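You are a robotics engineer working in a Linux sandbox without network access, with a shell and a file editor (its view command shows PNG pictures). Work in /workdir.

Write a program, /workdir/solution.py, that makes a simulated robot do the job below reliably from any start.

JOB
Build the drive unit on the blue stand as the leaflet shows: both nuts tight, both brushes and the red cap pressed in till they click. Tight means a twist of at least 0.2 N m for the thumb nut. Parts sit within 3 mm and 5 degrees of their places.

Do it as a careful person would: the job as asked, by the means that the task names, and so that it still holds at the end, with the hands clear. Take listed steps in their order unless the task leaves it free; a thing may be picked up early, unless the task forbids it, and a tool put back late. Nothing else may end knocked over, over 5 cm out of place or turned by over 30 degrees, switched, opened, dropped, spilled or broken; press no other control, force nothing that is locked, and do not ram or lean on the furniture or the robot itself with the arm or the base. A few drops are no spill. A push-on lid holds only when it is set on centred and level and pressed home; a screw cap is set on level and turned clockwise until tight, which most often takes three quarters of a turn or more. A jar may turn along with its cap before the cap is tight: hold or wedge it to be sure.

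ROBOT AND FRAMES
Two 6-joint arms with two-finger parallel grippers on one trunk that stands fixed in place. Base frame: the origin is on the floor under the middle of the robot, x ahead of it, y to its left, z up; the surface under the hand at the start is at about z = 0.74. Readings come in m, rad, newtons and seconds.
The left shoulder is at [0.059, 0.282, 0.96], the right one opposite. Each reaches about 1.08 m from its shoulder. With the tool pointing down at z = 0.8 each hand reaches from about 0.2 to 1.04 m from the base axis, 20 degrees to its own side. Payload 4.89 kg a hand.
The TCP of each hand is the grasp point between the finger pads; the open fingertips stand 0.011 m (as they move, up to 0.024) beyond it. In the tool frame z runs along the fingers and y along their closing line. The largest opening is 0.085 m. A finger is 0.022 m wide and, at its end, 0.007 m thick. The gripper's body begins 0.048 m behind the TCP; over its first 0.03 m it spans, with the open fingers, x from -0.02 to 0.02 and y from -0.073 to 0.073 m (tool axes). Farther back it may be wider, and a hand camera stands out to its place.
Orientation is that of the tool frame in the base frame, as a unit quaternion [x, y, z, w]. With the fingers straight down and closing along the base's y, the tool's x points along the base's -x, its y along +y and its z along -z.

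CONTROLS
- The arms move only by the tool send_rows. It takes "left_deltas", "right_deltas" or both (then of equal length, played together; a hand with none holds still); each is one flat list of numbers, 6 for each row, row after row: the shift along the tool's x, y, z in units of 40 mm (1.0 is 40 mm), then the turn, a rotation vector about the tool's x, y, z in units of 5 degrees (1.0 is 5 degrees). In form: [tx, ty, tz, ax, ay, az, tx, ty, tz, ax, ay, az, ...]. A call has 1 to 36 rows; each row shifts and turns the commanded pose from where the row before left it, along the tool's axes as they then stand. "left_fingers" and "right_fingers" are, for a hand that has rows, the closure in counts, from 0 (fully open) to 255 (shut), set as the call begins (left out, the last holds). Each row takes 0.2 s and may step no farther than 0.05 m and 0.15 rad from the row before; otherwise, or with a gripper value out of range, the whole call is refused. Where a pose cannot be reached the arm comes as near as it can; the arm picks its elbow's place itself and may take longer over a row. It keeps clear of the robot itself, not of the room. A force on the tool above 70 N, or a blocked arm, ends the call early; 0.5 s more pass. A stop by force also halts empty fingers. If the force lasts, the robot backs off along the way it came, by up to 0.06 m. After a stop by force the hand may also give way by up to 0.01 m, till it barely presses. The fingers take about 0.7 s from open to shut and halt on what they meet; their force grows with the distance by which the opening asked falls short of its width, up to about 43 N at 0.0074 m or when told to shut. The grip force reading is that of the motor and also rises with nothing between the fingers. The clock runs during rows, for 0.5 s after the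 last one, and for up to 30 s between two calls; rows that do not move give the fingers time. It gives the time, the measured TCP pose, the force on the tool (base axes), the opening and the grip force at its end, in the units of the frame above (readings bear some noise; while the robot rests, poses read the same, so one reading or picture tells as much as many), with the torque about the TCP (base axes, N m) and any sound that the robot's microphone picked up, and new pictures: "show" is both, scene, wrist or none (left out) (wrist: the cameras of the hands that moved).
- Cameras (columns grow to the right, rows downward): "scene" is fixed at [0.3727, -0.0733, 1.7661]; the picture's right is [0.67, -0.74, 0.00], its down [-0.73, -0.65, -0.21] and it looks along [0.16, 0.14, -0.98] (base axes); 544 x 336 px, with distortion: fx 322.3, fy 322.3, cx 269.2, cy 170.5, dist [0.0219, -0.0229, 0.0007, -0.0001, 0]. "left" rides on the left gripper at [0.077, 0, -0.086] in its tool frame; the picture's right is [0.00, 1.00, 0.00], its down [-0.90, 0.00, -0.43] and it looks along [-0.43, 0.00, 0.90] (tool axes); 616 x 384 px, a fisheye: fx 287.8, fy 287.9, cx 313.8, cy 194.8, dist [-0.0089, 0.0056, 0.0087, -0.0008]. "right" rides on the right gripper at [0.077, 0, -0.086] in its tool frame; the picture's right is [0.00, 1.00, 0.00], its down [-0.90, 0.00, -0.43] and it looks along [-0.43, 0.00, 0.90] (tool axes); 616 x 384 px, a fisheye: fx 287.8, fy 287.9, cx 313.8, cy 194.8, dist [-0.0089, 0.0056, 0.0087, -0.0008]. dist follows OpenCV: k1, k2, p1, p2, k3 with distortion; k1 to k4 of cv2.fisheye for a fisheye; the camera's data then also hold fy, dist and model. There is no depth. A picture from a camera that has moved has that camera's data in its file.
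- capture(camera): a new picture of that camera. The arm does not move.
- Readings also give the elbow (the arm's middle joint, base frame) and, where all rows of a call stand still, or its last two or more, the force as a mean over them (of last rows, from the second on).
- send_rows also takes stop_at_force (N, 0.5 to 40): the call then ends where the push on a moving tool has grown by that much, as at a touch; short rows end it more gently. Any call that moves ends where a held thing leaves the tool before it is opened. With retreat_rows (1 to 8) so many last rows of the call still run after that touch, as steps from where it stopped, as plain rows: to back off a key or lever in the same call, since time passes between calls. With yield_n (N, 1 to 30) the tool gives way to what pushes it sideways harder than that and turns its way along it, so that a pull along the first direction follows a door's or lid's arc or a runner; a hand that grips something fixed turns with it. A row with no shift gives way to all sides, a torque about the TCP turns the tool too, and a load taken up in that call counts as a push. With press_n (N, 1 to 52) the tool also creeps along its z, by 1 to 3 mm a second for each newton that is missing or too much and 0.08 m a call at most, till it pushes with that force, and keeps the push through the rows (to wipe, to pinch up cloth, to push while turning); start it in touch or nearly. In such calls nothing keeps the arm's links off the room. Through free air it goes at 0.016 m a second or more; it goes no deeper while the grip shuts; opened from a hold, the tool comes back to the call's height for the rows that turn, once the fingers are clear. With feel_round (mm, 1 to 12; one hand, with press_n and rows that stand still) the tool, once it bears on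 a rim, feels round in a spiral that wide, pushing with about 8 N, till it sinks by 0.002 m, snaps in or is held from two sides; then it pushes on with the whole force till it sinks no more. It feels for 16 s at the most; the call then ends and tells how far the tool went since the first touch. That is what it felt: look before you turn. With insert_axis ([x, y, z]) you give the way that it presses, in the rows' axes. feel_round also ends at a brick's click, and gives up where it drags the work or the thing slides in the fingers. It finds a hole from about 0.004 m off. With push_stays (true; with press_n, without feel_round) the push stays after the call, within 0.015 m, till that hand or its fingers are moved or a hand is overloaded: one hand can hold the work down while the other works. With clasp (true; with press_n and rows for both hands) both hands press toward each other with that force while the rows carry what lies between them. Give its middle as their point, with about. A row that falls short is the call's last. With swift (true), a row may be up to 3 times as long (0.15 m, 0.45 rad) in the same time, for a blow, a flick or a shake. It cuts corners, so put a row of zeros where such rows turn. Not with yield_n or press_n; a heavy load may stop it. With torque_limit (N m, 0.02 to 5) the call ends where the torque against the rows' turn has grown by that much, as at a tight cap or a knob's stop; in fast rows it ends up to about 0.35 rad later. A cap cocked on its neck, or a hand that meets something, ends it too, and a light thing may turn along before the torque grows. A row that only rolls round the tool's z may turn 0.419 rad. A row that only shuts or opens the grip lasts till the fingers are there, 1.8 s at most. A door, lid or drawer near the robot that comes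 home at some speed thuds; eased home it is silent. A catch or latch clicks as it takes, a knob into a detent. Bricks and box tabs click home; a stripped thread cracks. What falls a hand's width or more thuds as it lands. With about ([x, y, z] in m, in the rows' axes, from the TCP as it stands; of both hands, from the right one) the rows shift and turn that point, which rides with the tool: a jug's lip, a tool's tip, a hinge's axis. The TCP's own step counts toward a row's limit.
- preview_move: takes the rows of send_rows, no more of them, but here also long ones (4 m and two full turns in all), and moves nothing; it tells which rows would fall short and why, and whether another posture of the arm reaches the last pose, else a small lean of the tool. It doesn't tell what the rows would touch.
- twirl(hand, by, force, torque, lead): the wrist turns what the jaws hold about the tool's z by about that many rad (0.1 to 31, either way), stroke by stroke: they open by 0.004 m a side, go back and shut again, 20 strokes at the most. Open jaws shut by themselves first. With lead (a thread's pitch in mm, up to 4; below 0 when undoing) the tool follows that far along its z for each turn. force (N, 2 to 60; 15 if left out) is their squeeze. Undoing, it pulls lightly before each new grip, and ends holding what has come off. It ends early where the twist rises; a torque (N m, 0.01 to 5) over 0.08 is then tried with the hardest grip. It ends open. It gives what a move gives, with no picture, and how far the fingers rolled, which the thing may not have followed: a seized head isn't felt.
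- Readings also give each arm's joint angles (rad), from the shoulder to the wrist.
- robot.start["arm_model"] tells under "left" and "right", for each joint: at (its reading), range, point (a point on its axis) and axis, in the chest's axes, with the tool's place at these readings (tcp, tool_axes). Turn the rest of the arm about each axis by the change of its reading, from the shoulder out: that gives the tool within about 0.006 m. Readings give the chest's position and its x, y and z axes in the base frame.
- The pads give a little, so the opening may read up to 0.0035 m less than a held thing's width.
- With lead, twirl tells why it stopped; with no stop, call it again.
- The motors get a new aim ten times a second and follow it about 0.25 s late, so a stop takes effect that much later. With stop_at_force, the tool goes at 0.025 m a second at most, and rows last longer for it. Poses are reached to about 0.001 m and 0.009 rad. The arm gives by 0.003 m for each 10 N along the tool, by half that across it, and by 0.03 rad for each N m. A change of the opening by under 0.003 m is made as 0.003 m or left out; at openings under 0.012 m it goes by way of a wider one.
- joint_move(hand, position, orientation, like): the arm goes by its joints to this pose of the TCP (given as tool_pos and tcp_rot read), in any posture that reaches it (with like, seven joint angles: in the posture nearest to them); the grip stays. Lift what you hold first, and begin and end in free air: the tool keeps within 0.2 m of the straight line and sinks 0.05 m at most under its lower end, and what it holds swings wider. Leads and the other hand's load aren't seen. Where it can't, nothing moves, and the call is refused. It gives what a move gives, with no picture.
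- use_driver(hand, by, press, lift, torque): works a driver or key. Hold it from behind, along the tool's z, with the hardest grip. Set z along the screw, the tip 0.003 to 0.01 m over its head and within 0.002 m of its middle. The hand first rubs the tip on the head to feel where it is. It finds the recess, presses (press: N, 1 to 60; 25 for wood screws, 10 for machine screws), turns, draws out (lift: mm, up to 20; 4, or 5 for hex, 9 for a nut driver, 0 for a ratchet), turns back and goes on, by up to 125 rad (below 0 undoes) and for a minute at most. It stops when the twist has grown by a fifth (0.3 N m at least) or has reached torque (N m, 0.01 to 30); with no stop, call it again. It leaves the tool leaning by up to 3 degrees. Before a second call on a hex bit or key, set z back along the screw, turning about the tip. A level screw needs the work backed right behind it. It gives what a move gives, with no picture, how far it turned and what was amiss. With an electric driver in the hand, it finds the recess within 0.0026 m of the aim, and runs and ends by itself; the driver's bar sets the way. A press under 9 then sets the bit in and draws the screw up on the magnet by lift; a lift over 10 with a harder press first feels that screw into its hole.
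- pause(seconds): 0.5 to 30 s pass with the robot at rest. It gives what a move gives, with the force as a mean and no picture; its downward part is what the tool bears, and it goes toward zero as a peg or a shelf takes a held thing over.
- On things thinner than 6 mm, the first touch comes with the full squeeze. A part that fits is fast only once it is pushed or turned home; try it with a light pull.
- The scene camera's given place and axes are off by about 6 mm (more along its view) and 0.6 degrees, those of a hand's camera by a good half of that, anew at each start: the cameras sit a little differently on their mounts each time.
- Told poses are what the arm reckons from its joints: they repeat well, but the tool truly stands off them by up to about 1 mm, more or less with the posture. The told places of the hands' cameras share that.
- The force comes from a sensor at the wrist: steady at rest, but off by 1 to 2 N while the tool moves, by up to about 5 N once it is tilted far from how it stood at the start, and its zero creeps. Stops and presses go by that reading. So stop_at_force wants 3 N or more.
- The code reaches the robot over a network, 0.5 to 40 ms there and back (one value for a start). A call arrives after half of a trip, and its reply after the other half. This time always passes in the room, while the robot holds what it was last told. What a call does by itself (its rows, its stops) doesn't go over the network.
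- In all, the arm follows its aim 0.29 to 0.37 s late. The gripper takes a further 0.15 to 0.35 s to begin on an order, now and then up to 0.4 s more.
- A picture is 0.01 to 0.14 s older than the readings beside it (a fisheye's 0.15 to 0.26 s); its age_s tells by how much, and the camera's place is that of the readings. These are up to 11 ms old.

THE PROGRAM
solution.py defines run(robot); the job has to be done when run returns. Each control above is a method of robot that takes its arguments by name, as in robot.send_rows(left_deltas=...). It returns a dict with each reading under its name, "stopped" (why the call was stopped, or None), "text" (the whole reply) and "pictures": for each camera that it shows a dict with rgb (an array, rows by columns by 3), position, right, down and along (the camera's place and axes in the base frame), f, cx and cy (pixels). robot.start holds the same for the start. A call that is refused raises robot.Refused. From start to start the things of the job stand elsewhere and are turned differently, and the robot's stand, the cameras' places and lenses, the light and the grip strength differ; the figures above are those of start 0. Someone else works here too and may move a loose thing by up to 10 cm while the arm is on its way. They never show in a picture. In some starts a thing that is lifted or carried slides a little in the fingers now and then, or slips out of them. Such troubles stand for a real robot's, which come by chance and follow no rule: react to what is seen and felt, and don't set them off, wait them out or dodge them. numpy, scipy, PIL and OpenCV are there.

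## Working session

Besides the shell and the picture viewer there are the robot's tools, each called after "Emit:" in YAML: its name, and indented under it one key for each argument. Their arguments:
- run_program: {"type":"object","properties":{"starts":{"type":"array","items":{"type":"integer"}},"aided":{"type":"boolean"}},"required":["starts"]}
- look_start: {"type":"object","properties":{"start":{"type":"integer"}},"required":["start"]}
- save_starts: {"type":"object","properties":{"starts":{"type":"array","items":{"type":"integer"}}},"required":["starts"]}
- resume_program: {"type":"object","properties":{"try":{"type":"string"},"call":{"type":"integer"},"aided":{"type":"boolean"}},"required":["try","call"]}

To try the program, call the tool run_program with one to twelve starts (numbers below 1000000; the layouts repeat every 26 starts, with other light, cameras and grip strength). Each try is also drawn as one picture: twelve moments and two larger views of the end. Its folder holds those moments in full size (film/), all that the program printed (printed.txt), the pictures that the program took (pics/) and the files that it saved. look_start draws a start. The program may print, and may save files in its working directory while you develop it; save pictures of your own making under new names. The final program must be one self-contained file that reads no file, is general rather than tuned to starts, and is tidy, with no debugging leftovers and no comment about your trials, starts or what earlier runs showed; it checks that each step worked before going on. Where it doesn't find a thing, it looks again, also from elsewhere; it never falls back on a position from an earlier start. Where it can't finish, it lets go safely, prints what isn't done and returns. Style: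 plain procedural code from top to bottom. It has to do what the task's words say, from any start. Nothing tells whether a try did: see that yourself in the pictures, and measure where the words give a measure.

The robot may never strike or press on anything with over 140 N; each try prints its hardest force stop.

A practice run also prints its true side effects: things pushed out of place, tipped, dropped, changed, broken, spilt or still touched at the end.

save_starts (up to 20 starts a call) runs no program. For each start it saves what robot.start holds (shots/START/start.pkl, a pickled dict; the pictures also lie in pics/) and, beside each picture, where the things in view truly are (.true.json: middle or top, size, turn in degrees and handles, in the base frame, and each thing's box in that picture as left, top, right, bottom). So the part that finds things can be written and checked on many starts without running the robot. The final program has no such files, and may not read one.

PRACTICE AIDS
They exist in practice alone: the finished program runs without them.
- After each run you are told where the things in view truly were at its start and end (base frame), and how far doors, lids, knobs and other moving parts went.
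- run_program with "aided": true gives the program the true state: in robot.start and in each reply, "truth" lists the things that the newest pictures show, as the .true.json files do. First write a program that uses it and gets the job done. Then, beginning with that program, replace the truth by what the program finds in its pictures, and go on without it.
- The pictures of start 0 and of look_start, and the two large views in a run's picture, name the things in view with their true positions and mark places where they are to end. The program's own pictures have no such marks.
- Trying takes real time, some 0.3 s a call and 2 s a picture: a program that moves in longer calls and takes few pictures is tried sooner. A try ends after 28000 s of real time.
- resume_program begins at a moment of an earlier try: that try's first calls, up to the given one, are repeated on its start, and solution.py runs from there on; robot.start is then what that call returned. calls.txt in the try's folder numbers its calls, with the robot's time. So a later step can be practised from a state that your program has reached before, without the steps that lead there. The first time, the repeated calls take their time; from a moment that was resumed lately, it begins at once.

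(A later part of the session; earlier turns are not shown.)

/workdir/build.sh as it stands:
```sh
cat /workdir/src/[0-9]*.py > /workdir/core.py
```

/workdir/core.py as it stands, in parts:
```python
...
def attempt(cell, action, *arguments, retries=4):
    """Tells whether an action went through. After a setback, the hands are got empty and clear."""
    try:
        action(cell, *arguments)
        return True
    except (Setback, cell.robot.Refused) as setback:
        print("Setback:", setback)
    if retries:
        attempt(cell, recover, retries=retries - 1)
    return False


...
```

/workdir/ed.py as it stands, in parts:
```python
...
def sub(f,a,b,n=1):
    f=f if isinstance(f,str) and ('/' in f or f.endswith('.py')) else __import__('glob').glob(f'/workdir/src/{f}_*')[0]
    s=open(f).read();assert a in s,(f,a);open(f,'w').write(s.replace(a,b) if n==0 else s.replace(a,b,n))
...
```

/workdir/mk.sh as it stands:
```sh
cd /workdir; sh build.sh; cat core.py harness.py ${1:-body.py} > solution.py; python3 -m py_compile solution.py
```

```bash
cd /workdir && cat src/45_*
```

```text
# ---------------------------------------------------------------- finding things

CELL, STOREY, STOREYS = 2.0, 4.0, 17
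PEDESTALS = {"bearing": 6, "washer": 8}
SEARCH_ORDER = FIXTURES + ("armature", "field", "bracket", "shield", "fan", "pulley", "bearing", "brush", "cap", "nut",
                           "collar", "washer", "long sleeve", "short sleeve")


def resting_ways(tilts, spins=(0,), step=15):
    """Orientations to try, in groups that look too much alike to be told apart before they are fitted."""
    groups = []
    for tilt in tilts:
        if 75 < tilt < 110:
            ways = [turn(way * Z) @ turn(tilt * X) for way in range(0, 360, step)]
        else:
            ways = [turn(tilt * heading(way)) for way in range(0, 360, 45 if tilt % 180 else 360)]
        groups.append([way @ turn(spin * Z) for way in ways for spin in spins])
    return groups


def ways_to_try(kind, fallen):
    """A part that may have fallen could lie any way up."""
    half_turn = range(0, 180, 12)
    if kind in FIXTURES:
        return [resting_ways([0], spins)[0] for spins in ((-3, 0, 3), range(-24, -5, 3), range(6, 25, 3))]
    if kind == "armature":
        return resting_ways([78, 84, 90, 96, 102], step=5)
    if kind == "shield" and fallen:
        return resting_ways([0, 15], half_turn) + resting_ways([90, 96, 102], (90,), 5)
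    if kind in ("shield", "field", "bracket"):
        tilts = [0, 15, 32] if kind == "bracket" or fallen else [0]
        return resting_ways(tilts + [180] * fallen, half_turn) + resting_ways([90] * fallen, (60, 90, 120), 10)
    if kind == "brush":
        return resting_ways([90] + [180] * fallen)
    if kind == "fan":
        return resting_ways([0] + [25, 90, 155, 180] * fallen, (0, 10, 20))
    if kind in ("nut", "cap"):
        return resting_ways([0, 25, 50, 90, 155, 180])
    return resting_ways([0, 25, 65, 90])


def colour_volume(views, low, high):
    """For cells in storeys over the bench: how much the views from above agree on each colour there."""
    places = np.stack(np.meshgrid(*[np.arange(low[axis], high[axis], CELL) for axis in (0, 1)], indexing="ij"), -1)
    cells = np.zeros((IRON + 1, STOREYS, *places.shape[:2]), np.uint8)
    for storey in range(STOREYS):
        height = BENCH + STOREY * storey
        sums = np.zeros((*places.shape[:2], len(cells)), np.float32)
        sums[..., AIR] = 1
        for view in views:
            slant = norm(places - view.pose[:2, 3]) / (view.pose[2, 3] - height)
            near = slant < (0.7 if len(views) > 6 else 1.3)
            pixels = project(view, np.column_stack([places[near], np.full(near.sum(), height)]))
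            weights = look_up(view.free, pixels) / (1 + (slant[near] / 0.35) ** 2) ** 1.5
            sums[near] += (look_up(colour_layers(view), pixels, slice(None)) * weights.astype(np.float32)).T
        cells[:, storey] = np.moveaxis(255 * sums / sums[..., :IRON].sum(-1, keepdims=True), -1, 0)
    return Record(cells=cells, places=places)


def template(shape, way, most=90):
    """Points on top of a shape turned that way, and points just beside it, with their colours and weights."""
    points = apply(way, shape.skin - shape.middle)
    floor = points[:, 2].min()
    order = np.argsort(points[:, 2])
    order = order[points[order, 2] - floor < STOREY * (STOREYS - 1)]
    size = int(shape.radius / CELL) + 6
    top = np.full((2 * size, 2 * size), -1)
    top[tuple(np.round(points[order, :2] / CELL).astype(int).T + size)] = np.arange(len(order))
    top = ndimage.grey_closing(top, 2 + int(shape.spacing > CELL))
    distance, nearest = ndimage.distance_transform_edt(top < 0, return_indices=True)
    blocks = []
    for zone, sign in ((top >= 0, 1), ((distance > 1.5) & (distance < 3), -1)):
        cells = np.random.default_rng(0).permutation(np.argwhere(zone))[:most]
        source = order[top[tuple(nearest[:, cells[:, 0], cells[:, 1]])]]
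        colours = shape.colours[source]
        weights = np.bincount(colours)[colours] ** -0.5
        blocks.append((cells - size, points[source, 2] - floor, colours, sign * weights / weights.sum() / 255))
    return [np.concatenate(column) for column in zip(*blocks)], -floor


def guesses(volume, kind, allowed, fallen, most):
    """The most likely places of a kind of thing; at each, the best pose of every group of orientations."""
    shape, (_, _, rows, columns) = SHAPES[kind], volume.cells.shape
    key = np.bincount(shape.colours, 1 + 4 * (shape.colours < DARK)).argmax()
    present = ndimage.uniform_filter(volume.cells[key, 1:14].max(0), 3) > 90
    reach = 1 + 2 * int(np.clip(0.5 * shape.radius, 4, 22) / CELL)
    stride = 1 if shape.radius < 25 else 2 if shape.radius < 110 else 3
    spots = np.argwhere((ndimage.maximum_filter(present, reach) & allowed)[::stride, ::stride]) * stride
    if not len(spots):
        return []
    places = volume.places[tuple(spots.T)]
    groups = []
    for ways in ways_to_try(kind, fallen):
        scores, poses = [], []
        for way in ways:
            (cells, heights, colours, weights), middle = template(shape, way)
            for lift in (0,) if kind in FIXTURES else (0, 7, 15):
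                storeys = np.minimum(np.round((heights + lift) / STOREY).astype(int), STOREYS - 1)
                offsets = ((colours.astype(int) * STOREYS + storeys) * rows + cells[:, 0]) * columns + cells[:, 1]
                found = volume.cells.take(np.add.outer(offsets, spots @ (columns, 1)), mode="clip")
                scores.append(weights.astype(np.float32) @ found.astype(np.float32))
                poses.append(shift((BENCH + lift + middle) * Z) @ way @ shift(-shape.middle))
        groups.append((np.max(scores, 0), np.argmax(scores, 0), poses))
    best, answer = np.max([scores - 0.12 * (number > 0) for number, (scores, _, _) in enumerate(groups)], 0), []
    while len(answer) < most and best.max() > 0.2:
        apart = norm(places - places[best.argmax()])
        picks = [(np.where(apart < 8, scores, -1), choice, poses) for scores, choice, poses in groups]
        answer.append([shift(np.r_[places[scores.argmax()], 0]) @ poses[choice[scores.argmax()]]
                       for number, (scores, choice, poses) in enumerate(picks)
                       if number == 0 or scores.max() > best.max() - 0.25])
        best[apart < max(13, 0.6 * shape.radius)] = -1
    return answer


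def colour_match(kind, pose, views, others=()):
    """How much of a shape shows its own colours, less how much of what lies just round it does so too."""
    shape, sums = SHAPES[kind], np.array([(0.0, 5.0), (0.0, 3.0)])
    skin, normals, colours = shape.skin[:600], shape.normals[:600], shape.colours[:600]
    mirrors_the_bench = (colours >= PALE) & (normals @ pose[2, :3] < 0.4)
    for view in views:
        eye = apply(inverse(pose), view.pose[:3, 3])
        facing = np.clip(np.sum(normals * unit(eye - skin), 1), 0, 1) ** 2
        facing *= ~hidden_by(shape, skin + normals, eye) * np.where(mirrors_the_bench, 0.1, 1)
        edges = visible_edges(shape, pose, view, most=120)
        ways = unit(shape.points[edges] - eye)
        aside = unit(np.cross(ways, shape.tangents[edges]))
        aside *= np.sign(np.sum(aside * shape.outward[edges], 1, keepdims=True))
        beside = shape.points[edges] + aside * (0.8 + norm(eye - shape.middle) / 150)
        clear = ~hidden_by(shape, beside + 250 * ways, eye)
        rim = colour_at(shape, shape.points[edges] - 0.9 * shape.outward[edges])
        for row, (points, expected, weights) in enumerate(((skin, colours, facing), (beside, rim, clear))):
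            points = apply(pose, points)
            weights = weights * in_sight(view, points, others)
            sums[row] += weights @ (look_up(colour_layers(view), project(view, points), expected) / 255), weights.sum()
    return sums[0, 0] / sums[0, 1] - sums[1, 0] / sums[1, 1]


def likeness(kind, pose, views, others=()):
    return (colour_match(kind, pose, views, others) + edge_match(kind, pose, views, others)) / 2


def middle_of(thing):
    return apply(thing.pose, SHAPES[thing.kind].middle)


def skin_of(thing):
    return apply(thing.pose, SHAPES[thing.kind].skin)


def things_near(things, place, distance):
    return [thing for thing in things if norm(middle_of(thing) - place) < SHAPES[thing.kind].radius + distance]


def best_views(views, place, count):
    showing = [view for view in views if look_up(view.free, project(view, place))]
    return sorted(showing, key=lambda view: norm(view.pose[:3, 3] - place))[:count]


def overlap(thing, others):
    """The share of a thing that would lie inside other things, their holes, or the bench."""
    shape = SHAPES[thing.kind]
    points = apply(thing.pose, np.vstack([shape.skin[:200], (shape.skin - 2 * shape.normals)[:200]]))
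    inside = points[:, 2] < BENCH - 1.5
    for other in others:
        shape = SHAPES[other.kind]
        inside |= colour_at(Record(grid=shape.core, origin=shape.origin), apply(inverse(other.pose), points))
    return inside.mean()


def supports(kind, place, known):
    """The heights of the flat surfaces that a thing at this place could rest on."""
    heights = [BENCH]
    for thing in known:
        spots = apply(inverse(thing.pose), np.column_stack([circle(8, *place[:2], corners=8), np.full(8, BENCH + 3)]))
        if thing.kind in FIXTURES + ("stand",) and kind not in FIXTURES and colour_at(SHAPES[thing.kind], spots).any():
            heights.append(BENCH + (6 if thing.kind == "stand" else 9))
            if thing.kind == "board" and kind in PEDESTALS:
                heights.append(heights[-1] + PEDESTALS[kind])
    return heights


def examine(kind, poses, views, known):
    """Fits each of several poses at one place, and gives the thing that explains the pictures best."""
    shape = SHAPES[kind]
    place = apply(poses[0], shape.middle)
    views = best_views(views, place, 6 if shape.radius > 60 else 4)
    near = things_near(known, place, shape.radius + 15)
    tall = [thing for thing in near if thing.kind != "board"]
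    reaches = (12, 8, 5, 3, 2, 1.5) if kind == "board" else (5, 4, 3, 2, 1.5)
    options = []
    for pose in poses:
        free = [] if kind in FIXTURES else [fit(kind, pose, views, tall, reaches, (5, 5, 4, 6, 6, 10))]
        axis, flat = pose[:3, 2], []
        square = axis * ((0, 0, 1) if abs(axis[2]) > 0.7 else (1, 1, 0))
        if angle_between(axis, square) < 9 and kind != "armature":
            pose = turn(swing_to(axis, square), apply(pose, shape.middle)) @ pose
            lowest = apply(pose, shape.corners)[:, 2].min()
            flat = [fit(kind, shift((height - lowest) * Z) @ pose, views, tall, reaches, FLAT)
                    for height in supports(kind, place, near)]
        free = [a for a in free if all(np.abs(apply(a - b, shape.corners)[:, 2]).max() > 2.2
                                       or norm(apply(a - b, shape.middle)[:2]) > 1.5 for b in flat)]
        for fitted, bonus in [(fitted, 0) for fitted in free] + [(fitted, 0.04) for fitted in flat]:
            thing = Record(kind=kind, pose=fitted, state="loose")
            thing.score = likeness(kind, fitted, views, tall) - overlap(thing, near) + bonus
            options.append(thing)
    return max(options, key=lambda thing: thing.score + 0.02 * thing.pose[2, 2])


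def find_things(volume, views, wanted, known, allowed, fallen=False):
    """Looks for the wanted kinds of things, the large ones first, as they may hide or mimic small ones."""
    found = []
    for kind in sorted(set(wanted), key=SEARCH_ORDER.index):
        count, free, options, chosen = wanted.count(kind), allowed.copy(), [], []
        for thing in known + found:
            if thing.kind not in FIXTURES + ("stand", "armature") and SHAPES[kind].radius < 25:
                free &= ~footprint(volume, thing)
            elif thing.kind in FIXTURES and kind in FIXTURES:
                free &= ~grown(footprint(volume, thing), 20)
        for poses in guesses(volume, kind, free, fallen, count + 14):
            options.append(examine(kind, poses, views, known + found))
            chosen = []
            for thing in sorted(options, key=lambda thing: -thing.score):
                if len(chosen) < count and thing.score > 0.5 and overlap(thing, chosen) < 0.1 and all(
                        norm(middle_of(thing) - middle_of(other)) > 12 for other in chosen):
                    chosen.append(thing)
            if len(chosen) == count and chosen[-1].score > (0.66 if len(options) > count + 1 else 0.8):
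                break
        found += chosen
        LOG.append((kind, options, chosen))
    return found


def backdrop(volume, stand):
    """How far each cell lies behind the foot of a leaflet that stands at the back of the bench."""
    ahead = volume.places[..., 0] - stand.pose[0, 3]
    covered = (volume.cells[GREEN, 0] < 110).astype(np.uint8)
    covered = cv2.morphologyEx(covered, cv2.MORPH_OPEN, np.ones((9, 61), np.uint8))
    covered = np.cumprod((covered & (ahead > 160))[::-1], 0)[::-1]
    return CELL * np.cumsum(covered, 0)


def footprint(volume, thing):
    marks = np.zeros(volume.places.shape[:2], np.uint8)
    cells = np.round((skin_of(thing)[:, :2] - volume.places[0, 0]) / CELL).astype(int)
    marks[tuple(cells[np.all((cells >= 0) & (cells < marks.shape), 1)].T)] = 1
    return cv2.morphologyEx(marks, cv2.MORPH_CLOSE, np.ones((7, 7), np.uint8)) > 0


LOG = []
```

```bash
cd /workdir && cat src/20_* src/25_* src/30_* src/35_* src/40_*
```

```text
# ---------------------------------------------------------------- shapes

AIR, GREEN, WOOD, BLUE, GOLD, COPPER, RED, DARK, PALE, IRON = range(10)
VOXEL = 0.6


def circle(diameter, x=0, y=0, corners=40, start=0):
    angles = np.radians(start + np.arange(corners) * 360 / corners)
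    return np.column_stack([np.cos(angles), np.sin(angles)]) * diameter / 2 + (x, y)


def hull(*outlines):
    return cv2.convexHull(np.vstack(outlines).astype(np.float32))[:, 0].astype(float)


def box(length, width, x=0, y=0, radius=0, angle=0):
    corners = np.array([(1, 1), (-1, 1), (-1, -1), (1, -1)]) * (length / 2 - radius, width / 2 - radius) + (x, y)
    if radius:
        corners = hull(*[circle(2 * radius, *corner, corners=20) for corner in corners])
    return corners @ turn(angle * Z)[:2, :2].T


def prism(outline, low, high, colour, taper=1.0, axes=(0, 1, 2)):
    """A convex outline drawn out along the last of the axes. With the colour AIR it cuts a hole."""
    sides = np.roll(outline, -1, 0) - outline
    return Record(outline=outline, middle=outline.mean(0), sides=sides, normals=unit(sides[:, ::-1] * (1, -1)),
                  low=low, high=high, colour=colour, taper=taper, axes=axes)


def rod(diameter, low, high, colour, x=0, y=0, top=None, axes=(0, 1, 2)):
    return prism(circle(diameter, x, y), low, high, colour, (top or diameter) / diameter, axes)


def prism_scale(solid, height):
    return 1 + (solid.taper - 1) * (height - solid.low) / (solid.high - solid.low)


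def paint(solids, coordinates):
    """The colour at the given x, y and z coordinates, which broadcast against each other."""
    colours = np.zeros(np.broadcast(*coordinates).shape, np.uint8)
    for solid in solids:
        u, v, w = (coordinates[axis] for axis in solid.axes)
        planes = solid.normals / np.sum(solid.normals * (solid.outline - solid.middle), 1, keepdims=True)
        gauge = np.max(np.multiply.outer(u - solid.middle[0], planes[:, 0])
                       + np.multiply.outer(v - solid.middle[1], planes[:, 1]), -1)
        colours[gauge <= np.where((w >= solid.low) & (w <= solid.high), prism_scale(solid, w), -1)] = solid.colour
    return colours


def prism_points(solid, flat, height):
    height = np.broadcast_to(height, len(flat)).astype(float)
    flat = solid.middle + (flat - solid.middle) * prism_scale(solid, height)[:, None]
    return np.column_stack([flat, height])[:, np.argsort(solid.axes)]


def prism_normals(solid):
    slope = np.sum(solid.normals * (solid.outline - solid.middle), 1) * (1 - solid.taper) / (solid.high - solid.low)
    return unit(np.column_stack([solid.normals, slope]))[:, np.argsort(solid.axes)]


def rim_edges(solids, solid, spacing):
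    """Edge samples round both ends of a prism: place, tangent, two face normals, way out, sharpness."""
    ends = np.cumsum(norm(solid.sides))
    count = max(12, int(ends[-1] / spacing))
    along = (np.arange(count) + 0.37) * ends[-1] / count
    side = np.searchsorted(ends, along)
    flat = solid.outline[side] + solid.sides[side] * (1 - (ends[side] - along) / norm(solid.sides)[side])[:, None]
    order = np.argsort(solid.axes)
    tangent = np.column_stack([unit(solid.sides)[side], np.zeros(count)])[:, order]
    wall = prism_normals(solid)[side]
    for height, sign in ((solid.low, -1), (solid.high, 1)):
        points = prism_points(solid, flat, height)
        cap = np.tile(sign * Z[order], (count, 1))
        level = np.cross(tangent, Z[order])
        ways = np.array([np.cos(a) * level + np.sin(a) * cap for a in np.radians(np.arange(12) * 30 + 15)])
        around = paint(solids, np.moveaxis(points + 0.12 * ways, -1, 0))
        filled = np.sum(around > 0, 0)
        two_colours = around.max(0) != np.where(around > 0, around, 99).min(0)
        keep = (filled > 0) & (filled < 12) & ((filled < 6) | (filled > 8) | two_colours)
        out = unit(np.sum(ways * (around == 0)[..., None], 0))
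        flip = -1 if solid.colour == AIR else 1
        yield np.column_stack([points, tangent, flip * wall, cap, out, np.ones(count)])[keep]


def side_edges(solids, solid, spacing):
    """Edge samples along a prism's side. Those that aren't sharp count only where they form the outline."""
    count = max(1, round((solid.high - solid.low) / spacing))
    heights = solid.low + (np.arange(count) + 0.5) * (solid.high - solid.low) / count
    flat = np.tile(solid.outline, (count, 1))
    heights = np.repeat(heights, len(solid.outline))
    points = prism_points(solid, flat, heights)
    tangent = unit(prism_points(solid, flat, heights + 1) - points)
    normals = prism_normals(solid) * (-1 if solid.colour == AIR else 1)
    first, second = np.tile(normals, (count, 1)), np.tile(np.roll(normals, 1, 0), (count, 1))
    out = unit(first + second)
    keep = (paint(solids, (points + 0.2 * out).T) == AIR) & (paint(solids, (points - 0.2 * out).T) != AIR)
    return np.column_stack([points, tangent, first, second, out, np.sum(first * second, 1) < 0.8])[keep]


def make_shape(solids, spacing=2.0):
    """Voxels to tell what hides what, edge samples to fit to pictures, and coloured surface points."""
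    corners = np.vstack([prism_points(solid, solid.outline, height)
                         for solid in solids if solid.colour != AIR for height in (solid.low, solid.high)])
    low, high = corners.min(0), corners.max(0)
    origin = low - 1.5 * VOXEL
    grid = paint(solids, np.ix_(*[np.arange(a, b + 2 * VOXEL, VOXEL) for a, b in zip(origin, high)]))
    cells = np.argwhere((grid > 0) & ~ndimage.binary_erosion(grid > 0))
    cells = np.random.default_rng(0).permutation(cells)
    _, first = np.unique((cells * VOXEL // spacing) @ (1, 1e3, 1e6), return_index=True)
    cells = cells[np.sort(first)]
    edges = np.vstack([block for solid in solids
                       for block in (*rim_edges(solids, solid, spacing), side_edges(solids, solid, spacing))])
    edges = edges[edges[:, 2] > min(low[2] + 0.1, -0.1)]
    steps = np.array(list(itertools.product(range(-2, 3), repeat=3)))
    normals = unit((np.pad(grid, 2)[tuple((cells + 2 + steps[:, None]).T)] == AIR) @ steps)
    middle = (low + high) / 2
    core = ndimage.binary_erosion(ndimage.binary_fill_holes(grid > 0, np.ones((3, 3, 1))), iterations=2)
    return Record(grid=grid, core=core, spacing=spacing, origin=origin, low=low, high=high, middle=middle,
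                  corners=corners, radius=norm(corners - middle).max(),
                  skin=origin + cells * VOXEL, normals=normals, colours=grid[tuple(cells.T)],
                  points=edges[:, 0:3], tangents=edges[:, 3:6], faces=(edges[:, 6:9], edges[:, 9:12]),
                  outward=edges[:, 12:15], sharp=edges[:, 15] > 0)


def colour_at(shape, points):
    cells = ((points - shape.origin) / VOXEL + 0.5).astype(np.int32)
    return shape.grid.ravel()[np.ravel_multi_index(np.moveaxis(cells, -1, 0), shape.grid.shape, mode="clip")]


def hidden_by(shape, points, eye, first=1.0):
    """Which points the shape hides from the eye, all given in the shape's own frame."""
    ways = unit(eye - points)
    safe = np.where(np.abs(ways) < 1e-6, 1e-6, ways)
    a, b = (shape.low - points) / safe, (shape.high - points) / safe
    enter, leave = np.maximum(np.minimum(a, b).max(1), first), np.maximum(a, b).min(1)
    hidden = leave > enter
    if hidden.any():
        enter, leave = enter[hidden, None], leave[hidden, None]
        steps = enter + (leave - enter) * np.linspace(0, 1, int(np.clip((leave - enter).max() / 2, 6, 32))) ** 1.5
        hidden[hidden] = colour_at(shape, points[hidden, None] + ways[hidden, None] * steps[..., None]).any(1)
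    return hidden


# ---------------------------------------------------------------- the kit

ROD = 39.0
SIDEWAYS = (1, 2, 0)
BOTH = (-1, 1)


def flange(tip):
    return hull(circle(56, corners=60), circle(tip, 0, ROD), circle(tip, 0, -ROD))


def kit_solids():
    """Every part with its z along the motor's axis, from its lowest face up; a brush from its tip back.

    The ends of the rods and of the shaft count from their tops and have no edges where they are cut off.
    """
    return {
        "stand": [prism(box(116, 110), 0, 5.6, BLUE), prism(box(44, 100, radius=8), 5.6, 39.5, BLUE),
                  *[rod(13.2, 5.6, 6.3, PALE, 46.1 * a, 42.1 * b) for a in BOTH for b in BOTH],
                  *[rod(4, 39.5, 46, PALE, 0, 24.5 * a) for a in BOTH], rod(11.5, 8, 39.5, AIR)],
        "shield": [prism(flange(20), 0, 8, PALE), rod(38, 8, 14, PALE), rod(31.5, 8, 14, AIR), rod(15, 0, 8, AIR),
                   *[rod(5.4, 0, 8, AIR, 0, 24.5 * a) for a in BOTH],
                   *[rod(5.7, 8, 126, PALE, 0, ROD * a) for a in BOTH]],
        "field": [*[prism(box(6, 9, 24.7, angle=a + b), low, low + 8, COPPER)
                    for low in (0, 38) for a in (0, 180) for b in (-36, -18, 0, 18, 36)],
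                  prism(flange(16), 8, 38, IRON), rod(42.8, 8, 38, AIR),
                  *[rod(7, 8, 38, AIR, 0, ROD * a) for a in BOTH]],
        "armature": [rod(8.8, 0.5, 128.5, PALE), rod(9.6, 128.5, 202.4, PALE), rod(9.6, 202.4, 204, PALE, top=7),
                     rod(15, 49.5, 55.5, PALE), rod(24, 55.5, 58.5, COPPER, top=33), rod(33, 58.5, 68, COPPER),
                     rod(39.3, 68, 98, IRON), rod(33, 98, 105, COPPER),
                     rod(33, 105, 108, COPPER, top=24), rod(23.6, 108, 128.5, COPPER)],
        "bracket": [*[prism(box(14, 17, 21 * a), 0, 18, DARK) for a in BOTH],
                    *[rod(14, low, low + 1, GOLD, 0, 9, axes=SIDEWAYS) for low in (-29, 28)],
                    rod(9, -29, 29, AIR, 0, 9, axes=SIDEWAYS),
                    prism(flange(20), 18, 25.2, PALE), rod(38.3, 25.2, 31.6, PALE),
                    rod(31.5, 25.2, 31.6, AIR), rod(15, 18, 25.2, AIR),
                    *[rod(7.4, 18, 25.2, AIR, 0, ROD * a) for a in BOTH]],
        "bearing": [rod(30, 0, 9, PALE), rod(24.6, 0, 9, RED), rod(16.4, 0, 9, PALE), rod(11, 0, 9, AIR)],
        "short sleeve": [rod(12.7, 0, 27, DARK), rod(7, 0, 27, AIR)],
        "long sleeve": [rod(12.9, 0, 35, PALE), rod(7, 0, 35, AIR)],
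        "washer": [rod(18, 0, 2.4, PALE), rod(7.3, 0, 2.4, AIR)],
        "nut": [rod(15, 0, 6.2, GOLD), rod(25, 6.2, 14, GOLD), rod(25, 14, 15, GOLD, top=23.8), rod(6.5, 0, 15, AIR)],
        "brush": [prism(box(4.8, 4.8), 0, 7, IRON), rod(7.5, 7, 18.6, GOLD),
                  prism(circle(14.8, corners=8, start=22.5), 18.6, 35.4, DARK)],
        "collar": [rod(17.8, 0, 14.8, GOLD), rod(10.4, 0, 14.8, AIR)],
        "fan": [rod(56, 0, 1.5, GOLD), rod(20, 1.5, 12, GOLD),
                *[prism(box(18.4, 1.5, 18.8, angle=a), 1.5, 12, GOLD) for a in range(0, 360, 30)],
                rod(10.2, 0, 12, AIR)],
        "pulley": [rod(40, 0, 3.5, PALE), rod(40, 3.5, 9, PALE, top=28), rod(28, 9, 14.5, PALE, top=40),
                   rod(40, 14.5, 18, PALE), rod(10.4, 0, 18, AIR)],
        "cap": [rod(17, 0, 11.7, RED), rod(17, 11.7, 15.1, RED, top=11.2), rod(10.4, 0, 10, AIR)],
        "rod's end": [rod(6, -16, -1, PALE), rod(6, -1, 0, PALE, top=4.2)],
        "shaft's end": [rod(9.9, -20, -1.6, PALE), rod(9.9, -1.6, 0, PALE, top=7)],
        "post": [prism(box(100, 80), 0, 9, WOOD), prism(box(40, 40, radius=4), 9, 61, WOOD),
                 rod(11.5, 20, 61, AIR)],
        "cradle": [prism(box(110, 80), 0, 9, WOOD),
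                   *[prism(box(8, 32, 24 * a), 9, 29, WOOD) for a in BOTH]],
        "board": [prism(box(116, 210), 0, 9, WOOD)],
    }


FIXTURES = ("board", "post", "cradle")
KIT = ["shield", "short sleeve", "short sleeve", "bearing", "field", "long sleeve", "long sleeve", "armature",
       "bracket", "washer", "washer", "bearing", "nut", "nut", "brush", "brush", "collar", "fan", "pulley", "cap"]
SHAPES = {}


def build_shapes():
    for name, solids in kit_solids().items():
        SHAPES[name] = make_shape(solids, 4.0 if name in FIXTURES + ("stand",) else 2.0 if name in KIT else 1.0)


# ---------------------------------------------------------------- pictures

NOMINAL_MOUNT = np.array([[0, -0.9028, -0.4301, 76.9], [1, 0, 0, 0], [0, -0.4301, 0.9028, -85.8], [0, 0, 0, 1]])


def tip_reach(opening):
    """How far the fingertips stand beyond the TCP."""
    return np.sqrt(57.15 ** 2 - (opening / 2 - 6) ** 2) - 33


def hand_boxes(opening):
    """The hand as boxes in the tool frame: lowest corners and highest corners."""
    half, tip = opening / 2, tip_reach(opening)
    finger = [(-11, half, tip - 38, 11, half + 7, tip), (-8, half, tip - 38, 8, half + 13, tip - 6),
              (-15, half, tip - 60, 15, half + 31, tip - 38), (-20, 0.5 * half, -62, 20, 50 + 0.56 * half, tip - 58)]
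    mirrored = [(a, -e, c, d, -b, f) for a, b, c, d, e, f in finger]
    body = [(-20, -60 - 0.32 * half, -100, 20, 60 + 0.32 * half, -56), (-16, -30, -100, 16, 30, -48),
            (-38, -38, -200, 38, 38, -99), (-56, -17, -121, -20, 17, -82), (38, -15, -126, 100, 15, -82)]
    boxes = np.array(finger + mirrored + body, float)
    return boxes[:, :3], boxes[:, 3:]


def project(view, points):
    local = (points - view.pose[:3, 3]) @ view.pose[:3, :3]
    aside = np.maximum(np.hypot(local[..., 0], local[..., 1]), 1e-9)
    angle = np.arctan2(aside, local[..., 2])
    square = np.minimum(angle, 1.4) ** 2
    k = view.distortion
    radius = angle * (1 + square * (k[0] + square * (k[1] + square * (k[2] + square * k[3]))))
    return local[..., :2] * (radius / aside)[..., None] * view.focal + view.centre


def free_pixels(view, boxes):
    """The part of a picture that shows neither the lens's dark rim nor the given boxes of the hand."""
    free = np.zeros(view.image.shape[:2], np.uint8)
    cv2.circle(free, tuple(int(c) for c in view.centre), int(1.07 * view.focal[0]), 1, -1)
    free[:3], free[-3:], free[:, :3], free[:, -3:] = 0, 0, 0, 0
    for low, high in boxes:
        pixels = project(view, apply(view.tool, list(itertools.product(*zip(low, high)))))
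        cv2.fillConvexPoly(free, cv2.convexHull(np.round(pixels).astype(np.int32)), 0)
    return free


def make_view(picture, hand):
    """A hand camera's picture with its pose. The camera's axes are told more finely than the tool's."""
    tool = shift(hand.pose[:3, 3])
    told = np.column_stack([picture["right"], picture["down"], picture["along"]])
    tool[:3, :3] = Rotation.from_matrix(told @ NOMINAL_MOUNT[:3, :3].T).as_matrix()
    fingers = np.stack(hand_boxes(hand.opening), 1)[:-3] + [[-0.7], [0.7]]
    view = Record(tool=tool, pose=tool @ hand.mount, tint=hand.tint, fingers=fingers if hand.held else None,
                  focal=np.array([picture["f"], picture["fy"]]), centre=np.array([picture["cx"], picture["cy"]]),
                  distortion=np.array(picture["dist"], float), colours=None,
                  image=cv2.GaussianBlur(np.asarray(picture["rgb"], np.float32), (0, 0), 0.7))
    view.free = free_pixels(view, () if hand.held else fingers)
    return view


def look_up(layers, pixels, layer=None):
    columns = np.clip((pixels[..., 0] + 0.5).astype(np.int32), 0, layers.shape[-1] - 1)
    rows = np.clip((pixels[..., 1] + 0.5).astype(np.int32), 0, layers.shape[-2] - 1)
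    return layers[rows, columns] if layer is None else layers[layer, rows, columns]


def behind_fingers(view, points):
    """A held part can show in front of the fingers, so here each line of sight is followed."""
    back = inverse(view.tool)
    eye = apply(back, view.pose[:3, 3])
    shares = (view.fingers - eye)[..., None] / (apply(back, points) - eye + 1e-9).T
    enter, leave = shares.min(1).max(1), shares.max(1).min(1)
    return np.any(enter < np.minimum(leave, 1), 0)


# ---------------------------------------------------------------- colours

# Relative to the bench: the two ends of each colour's range of tints, its spread, its range of brightness.
PALETTE = {
    GREEN: ((-0.015, -0.015), (0.003, 0.004), 0.022, (-0.7, 0.4)),
    WOOD: ((0.26, -0.14), (0.38, -0.38), 0.04, (-1.3, 0.1)),
    BLUE: ((-0.08, 0.27), (-0.6, 0.62), 0.06, (-1.6, 0.6)),
    GOLD: ((0.12, -0.24), (0.4, -1.5), 0.08, (-1.6, 0.9)),
    COPPER: ((0.5, -0.34), (0.85, -1.0), 0.08, (-1.6, 0.9)),
    RED: ((0.42, 0.03), (1.2, -0.2), 0.08, (-1.2, 0.9)),
    DARK: ((0.02, 0.03), (0.09, 0.07), 0.05, (-4.0, -0.8)),
    PALE: ((0.06, 0.045), (0.14, 0.04), 0.035, (-0.45, 0.9)),
}


def tones(image):
    """Logarithms of red over green, blue over green, and brightness."""
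    red, green, blue = (np.log(image[..., channel] + 8) for channel in range(3))
    return red - green, blue - green, np.maximum(np.maximum(red, green), blue)


def bench_tint(views):
    """The bench's pale green as one camera shows it; all other colours are judged against it."""
    samples = np.column_stack(tones(np.vstack([view.image[20:220:4, 150:-150:4].reshape(-1, 3) for view in views])))
    samples = samples[(samples[:, 2] > 4.4) & (samples[:, 2] < 5.55), :2]
    tint = np.array([-0.08, -0.06])
    for width in (0.15, 0.1, 0.06, 0.03, 0.03, 0.02, 0.02):
        weights = np.exp(-0.5 * np.sum(((samples - tint) / width) ** 2, 1))
        tint = (weights @ samples + tint) / (weights.sum() + 1)
    return tint


def colour_layers(view):
    """For each colour of the palette, how likely each pixel is to have it, from 0 to 255."""
    if view.colours is None:
        red, blue, light = tones(view.image)
        red, blue = red - np.float32(view.tint[0]), blue - np.float32(view.tint[1])
        bench = light[(np.hypot(red, blue) < 0.025) & (light > 4.3) & (view.free > 0)]
        light = light - np.float32(np.percentile(np.r_[bench, np.full(1500, 5.15)], 65))
        layers = np.full((IRON + 1, *light.shape), 1e-4, np.float32)
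        for colour, ((r0, b0), (r1, b1), spread, (dim, bright)) in PALETTE.items():
            redder, bluer = r1 - r0, b1 - b0
            share = np.clip(((red - r0) * redder + (blue - b0) * bluer) / (redder ** 2 + bluer ** 2), 0, 1)
            off = ((red - r0 - share * redder) ** 2 + (blue - b0 - share * bluer) ** 2) / spread ** 2
            off = 1 + (off + ((light - np.clip(light, dim, bright)) / 0.14) ** 2) / 6
            layers[colour] = 0.05 / spread / np.square(off * off)
        view.colours = (255 * layers / layers.sum(0)).astype(np.uint8)
        view.colours[IRON] = view.colours[DARK] + view.colours[PALE]
    return view.colours


# ---------------------------------------------------------------- fitting a shape to pictures

def in_sight(view, points, others):
    seen = look_up(view.free, project(view, points)) > 0
    if view.fingers is not None:
        seen &= ~behind_fingers(view, points)
    for thing in others:
        if seen.any():
            back = inverse(thing.pose)
            seen[seen] = ~hidden_by(SHAPES[thing.kind], apply(back, points[seen]), apply(back, view.pose[:3, 3]), 3.0)
    return seen


def visible_edges(shape, pose, view, others=(), most=220):
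    """The numbers of the shape's edge samples that show in a view."""
    eye = apply(inverse(pose), view.pose[:3, 3])
    first, second = (np.einsum("ij,ij->i", face, eye - shape.points) > 0 for face in shape.faces)
    chosen = np.flatnonzero(np.where(shape.sharp, True, first != second))
    chosen = chosen[thinned(len(chosen), 2 * most)]
    lifted = shape.points[chosen] + 0.7 * shape.outward[chosen]
    shown = ~hidden_by(shape, lifted, eye)
    chosen = chosen[shown][in_sight(view, apply(pose, lifted[shown]), others)]
    return chosen[thinned(len(chosen), most)]


def edge_lines(shape, pose, view, chosen):
    """For edge samples: their places, pixels, normals in the picture, and pixels across per millimetre moved."""
    points = apply(pose, shape.points[chosen])
    pixels = project(view, points + np.vstack([np.zeros(3), 0.1 * np.eye(3)])[:, None])
    slopes = (pixels[1:] - pixels[0]) / 0.1
    along = np.einsum("kij,ik->ij", slopes, shape.tangents[chosen] @ pose[:3, :3].T)
    across = unit(along[:, ::-1] * (1, -1))
    return points, pixels[0], across, np.einsum("kij,ij->ik", slopes, across)


def nearest_steps(view, pixels, across, reach):
    """How far along its normal the picture steps near each pixel, and how clear that step is (0 to 1)."""
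    step = 0.5 if reach < 3 else 1.0
    offsets = np.arange(-np.ceil(reach / step) - 2, np.ceil(reach / step) + 3) * step
    samples = pixels[:, None] + across[:, None] * offsets[:, None]
    aside = (across[:, ::-1] * (1, -1))[:, None]
    profile = sum(cv2.remap(view.image, (samples + side * aside).astype(np.float32), None, cv2.INTER_LINEAR,
                            borderMode=cv2.BORDER_REPLICATE) for side in (-1, 0, 1)) / 3
    change = (profile[:, 2:] - profile[:, :-2]) / (2 * step)
    grey = change.mean(-1)
    strength = np.sqrt(grey ** 2 + 2 * np.sum((change - grey[..., None]) ** 2, -1))
    before, here, after = strength[:, :-2], strength[:, 1:-1], strength[:, 2:]
    nearness = np.exp(-0.7 * (offsets[2:-2] / reach) ** 2)
    merit = np.where((here >= before) & (here > after), here / (here + 8), 0) * nearness
    rows, best = np.arange(len(pixels)), merit.argmax(1)
    before, here, after = before[rows, best], here[rows, best], after[rows, best]
    fine = np.clip(0.5 * (after - before) / np.maximum(2 * here - before - after, 1e-6), -0.5, 0.5)
    return offsets[2:-2][best] + fine * step, np.where(merit[rows, best] > 0, np.clip((here - 1.5) / 4, 0, 1), 0)


def edge_equations(shape, pose, view, chosen, reach, about):
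    """Rows of least squares for a small shift and turn (degrees, about a point) of the shape."""
    points, pixels, across, slopes = edge_lines(shape, pose, view, chosen)
    misses, clarity = nearest_steps(view, pixels, across, reach)
    return np.hstack([slopes, np.radians(np.cross(points - about, slopes))]), misses, clarity


def robust_solve(rows, misses, weights, scale, prior, pull):
    answer = np.zeros(rows.shape[1])
    for spread in (2 * scale, scale, scale):
        trust = weights / (1 + ((misses - rows @ answer) / spread) ** 2) ** 2
        answer = np.linalg.solve((rows.T * trust) @ rows + prior, (rows.T * trust) @ misses + prior @ pull)
    return answer


FREE = (20, 20, 20, 40, 40, 40)
FLAT = (20, 20, 0.01, 0.01, 0.01, 40)


def fit(kind, pose, views, others=(), reaches=(4, 3, 2, 1.5), slack=FREE, axes=np.eye(3), about=None):
    """The pose at which a shape's edges lie best on the pictures' edges.

    slack tells how far it is likely to be off the given pose, along the given axes and about them through a point.
    """
    shape, start = SHAPES[kind], pose
    pivot = shape.middle if about is None else apply(inverse(pose), about)
    both = np.kron(np.eye(2), axes)
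    prior = both @ np.diag(4 / np.square(slack, dtype=float)) @ both.T
    for reach in reaches:
        chosen = [(view, visible_edges(shape, pose, view, others)) for view in views]
        for _ in range(2):
            middle = apply(pose, pivot)
            blocks = [edge_equations(shape, pose, view, edges, reach, middle) for view, edges in chosen if len(edges)]
            if not blocks:
                return pose
            rows, misses, clarity = (np.concatenate(column) for column in zip(*blocks))
            pull = np.r_[apply(start, pivot) - middle, turn_of(start @ inverse(pose))]
            change = robust_solve(rows, misses, clarity, 0.5 * reach, prior, pull)
            pose = shift(change[:3]) @ turn(change[3:], middle) @ pose
    return pose


def edge_match(kind, pose, views, others=()):
    """The share of a shape's visible edges that the pictures bear out."""
    shape, hits = SHAPES[kind], [np.zeros(6)]
    for view in views:
        chosen = visible_edges(shape, pose, view, others)
        if len(chosen):
            _, pixels, across, _ = edge_lines(shape, pose, view, chosen)
            misses, clarity = nearest_steps(view, pixels, across, 2)
            hits.append(clarity * np.exp(-0.5 * (misses / 0.9) ** 2))
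    return float(np.concatenate(hits).mean())


def fit_mount(views, mount, stand):
    """Where the camera truly sits on the hand, from views of the stand from several sides."""
    shape = SHAPES["stand"]
    prior = np.diag(4 / np.square(np.r_[20, 20, 0.01, 0.01, 0.01, 20, 3, 3, 3, 0.5, 0.5, 0.5]))
    for reach in (9, 7, 5, 4, 3, 2, 2, 1.5, 1.5):
        blocks = []
        for view in views:
            chosen = visible_edges(shape, stand, view, most=400)
            rows, misses, clarity = edge_equations(shape, stand, view, chosen, reach, stand[:3, 3])
            swing = rows[:, 3:] + np.radians(np.cross(stand[:3, 3] - view.pose[:3, 3], rows[:, :3]))
            axes = view.pose[:3, :3]
            blocks.append((np.hstack([rows, -rows[:, :3] @ axes, -swing @ axes]), misses, clarity))
        rows, misses, clarity = (np.concatenate(column) for column in zip(*blocks))
        back = inverse(mount) @ NOMINAL_MOUNT
        change = robust_solve(rows, misses, clarity, 0.5 * reach, prior, np.r_[np.zeros(6), back[:3, 3], turn_of(back)])
        stand = shift(change[:3]) @ turn(change[3:6], stand[:3, 3]) @ stand
        mount = mount @ shift(change[6:9]) @ turn(change[9:])
        for view in views:
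            view.pose = view.tool @ mount
    return mount, stand
```

```bash
cd /workdir && python3 - <<'E'
from ed import *
sub(90,'except (Setback, cell.robot.Refused) as setback:\n        print("Setback:"','except (Setback, cell.robot.Refused, ValueError, IndexError) as setback:\n        print("Setback:"')
E
sh mk.sh && python3 -c "import solution" && python3 strip.py
```

```text
unused globals {'run'}
2240 lines; long: []
```

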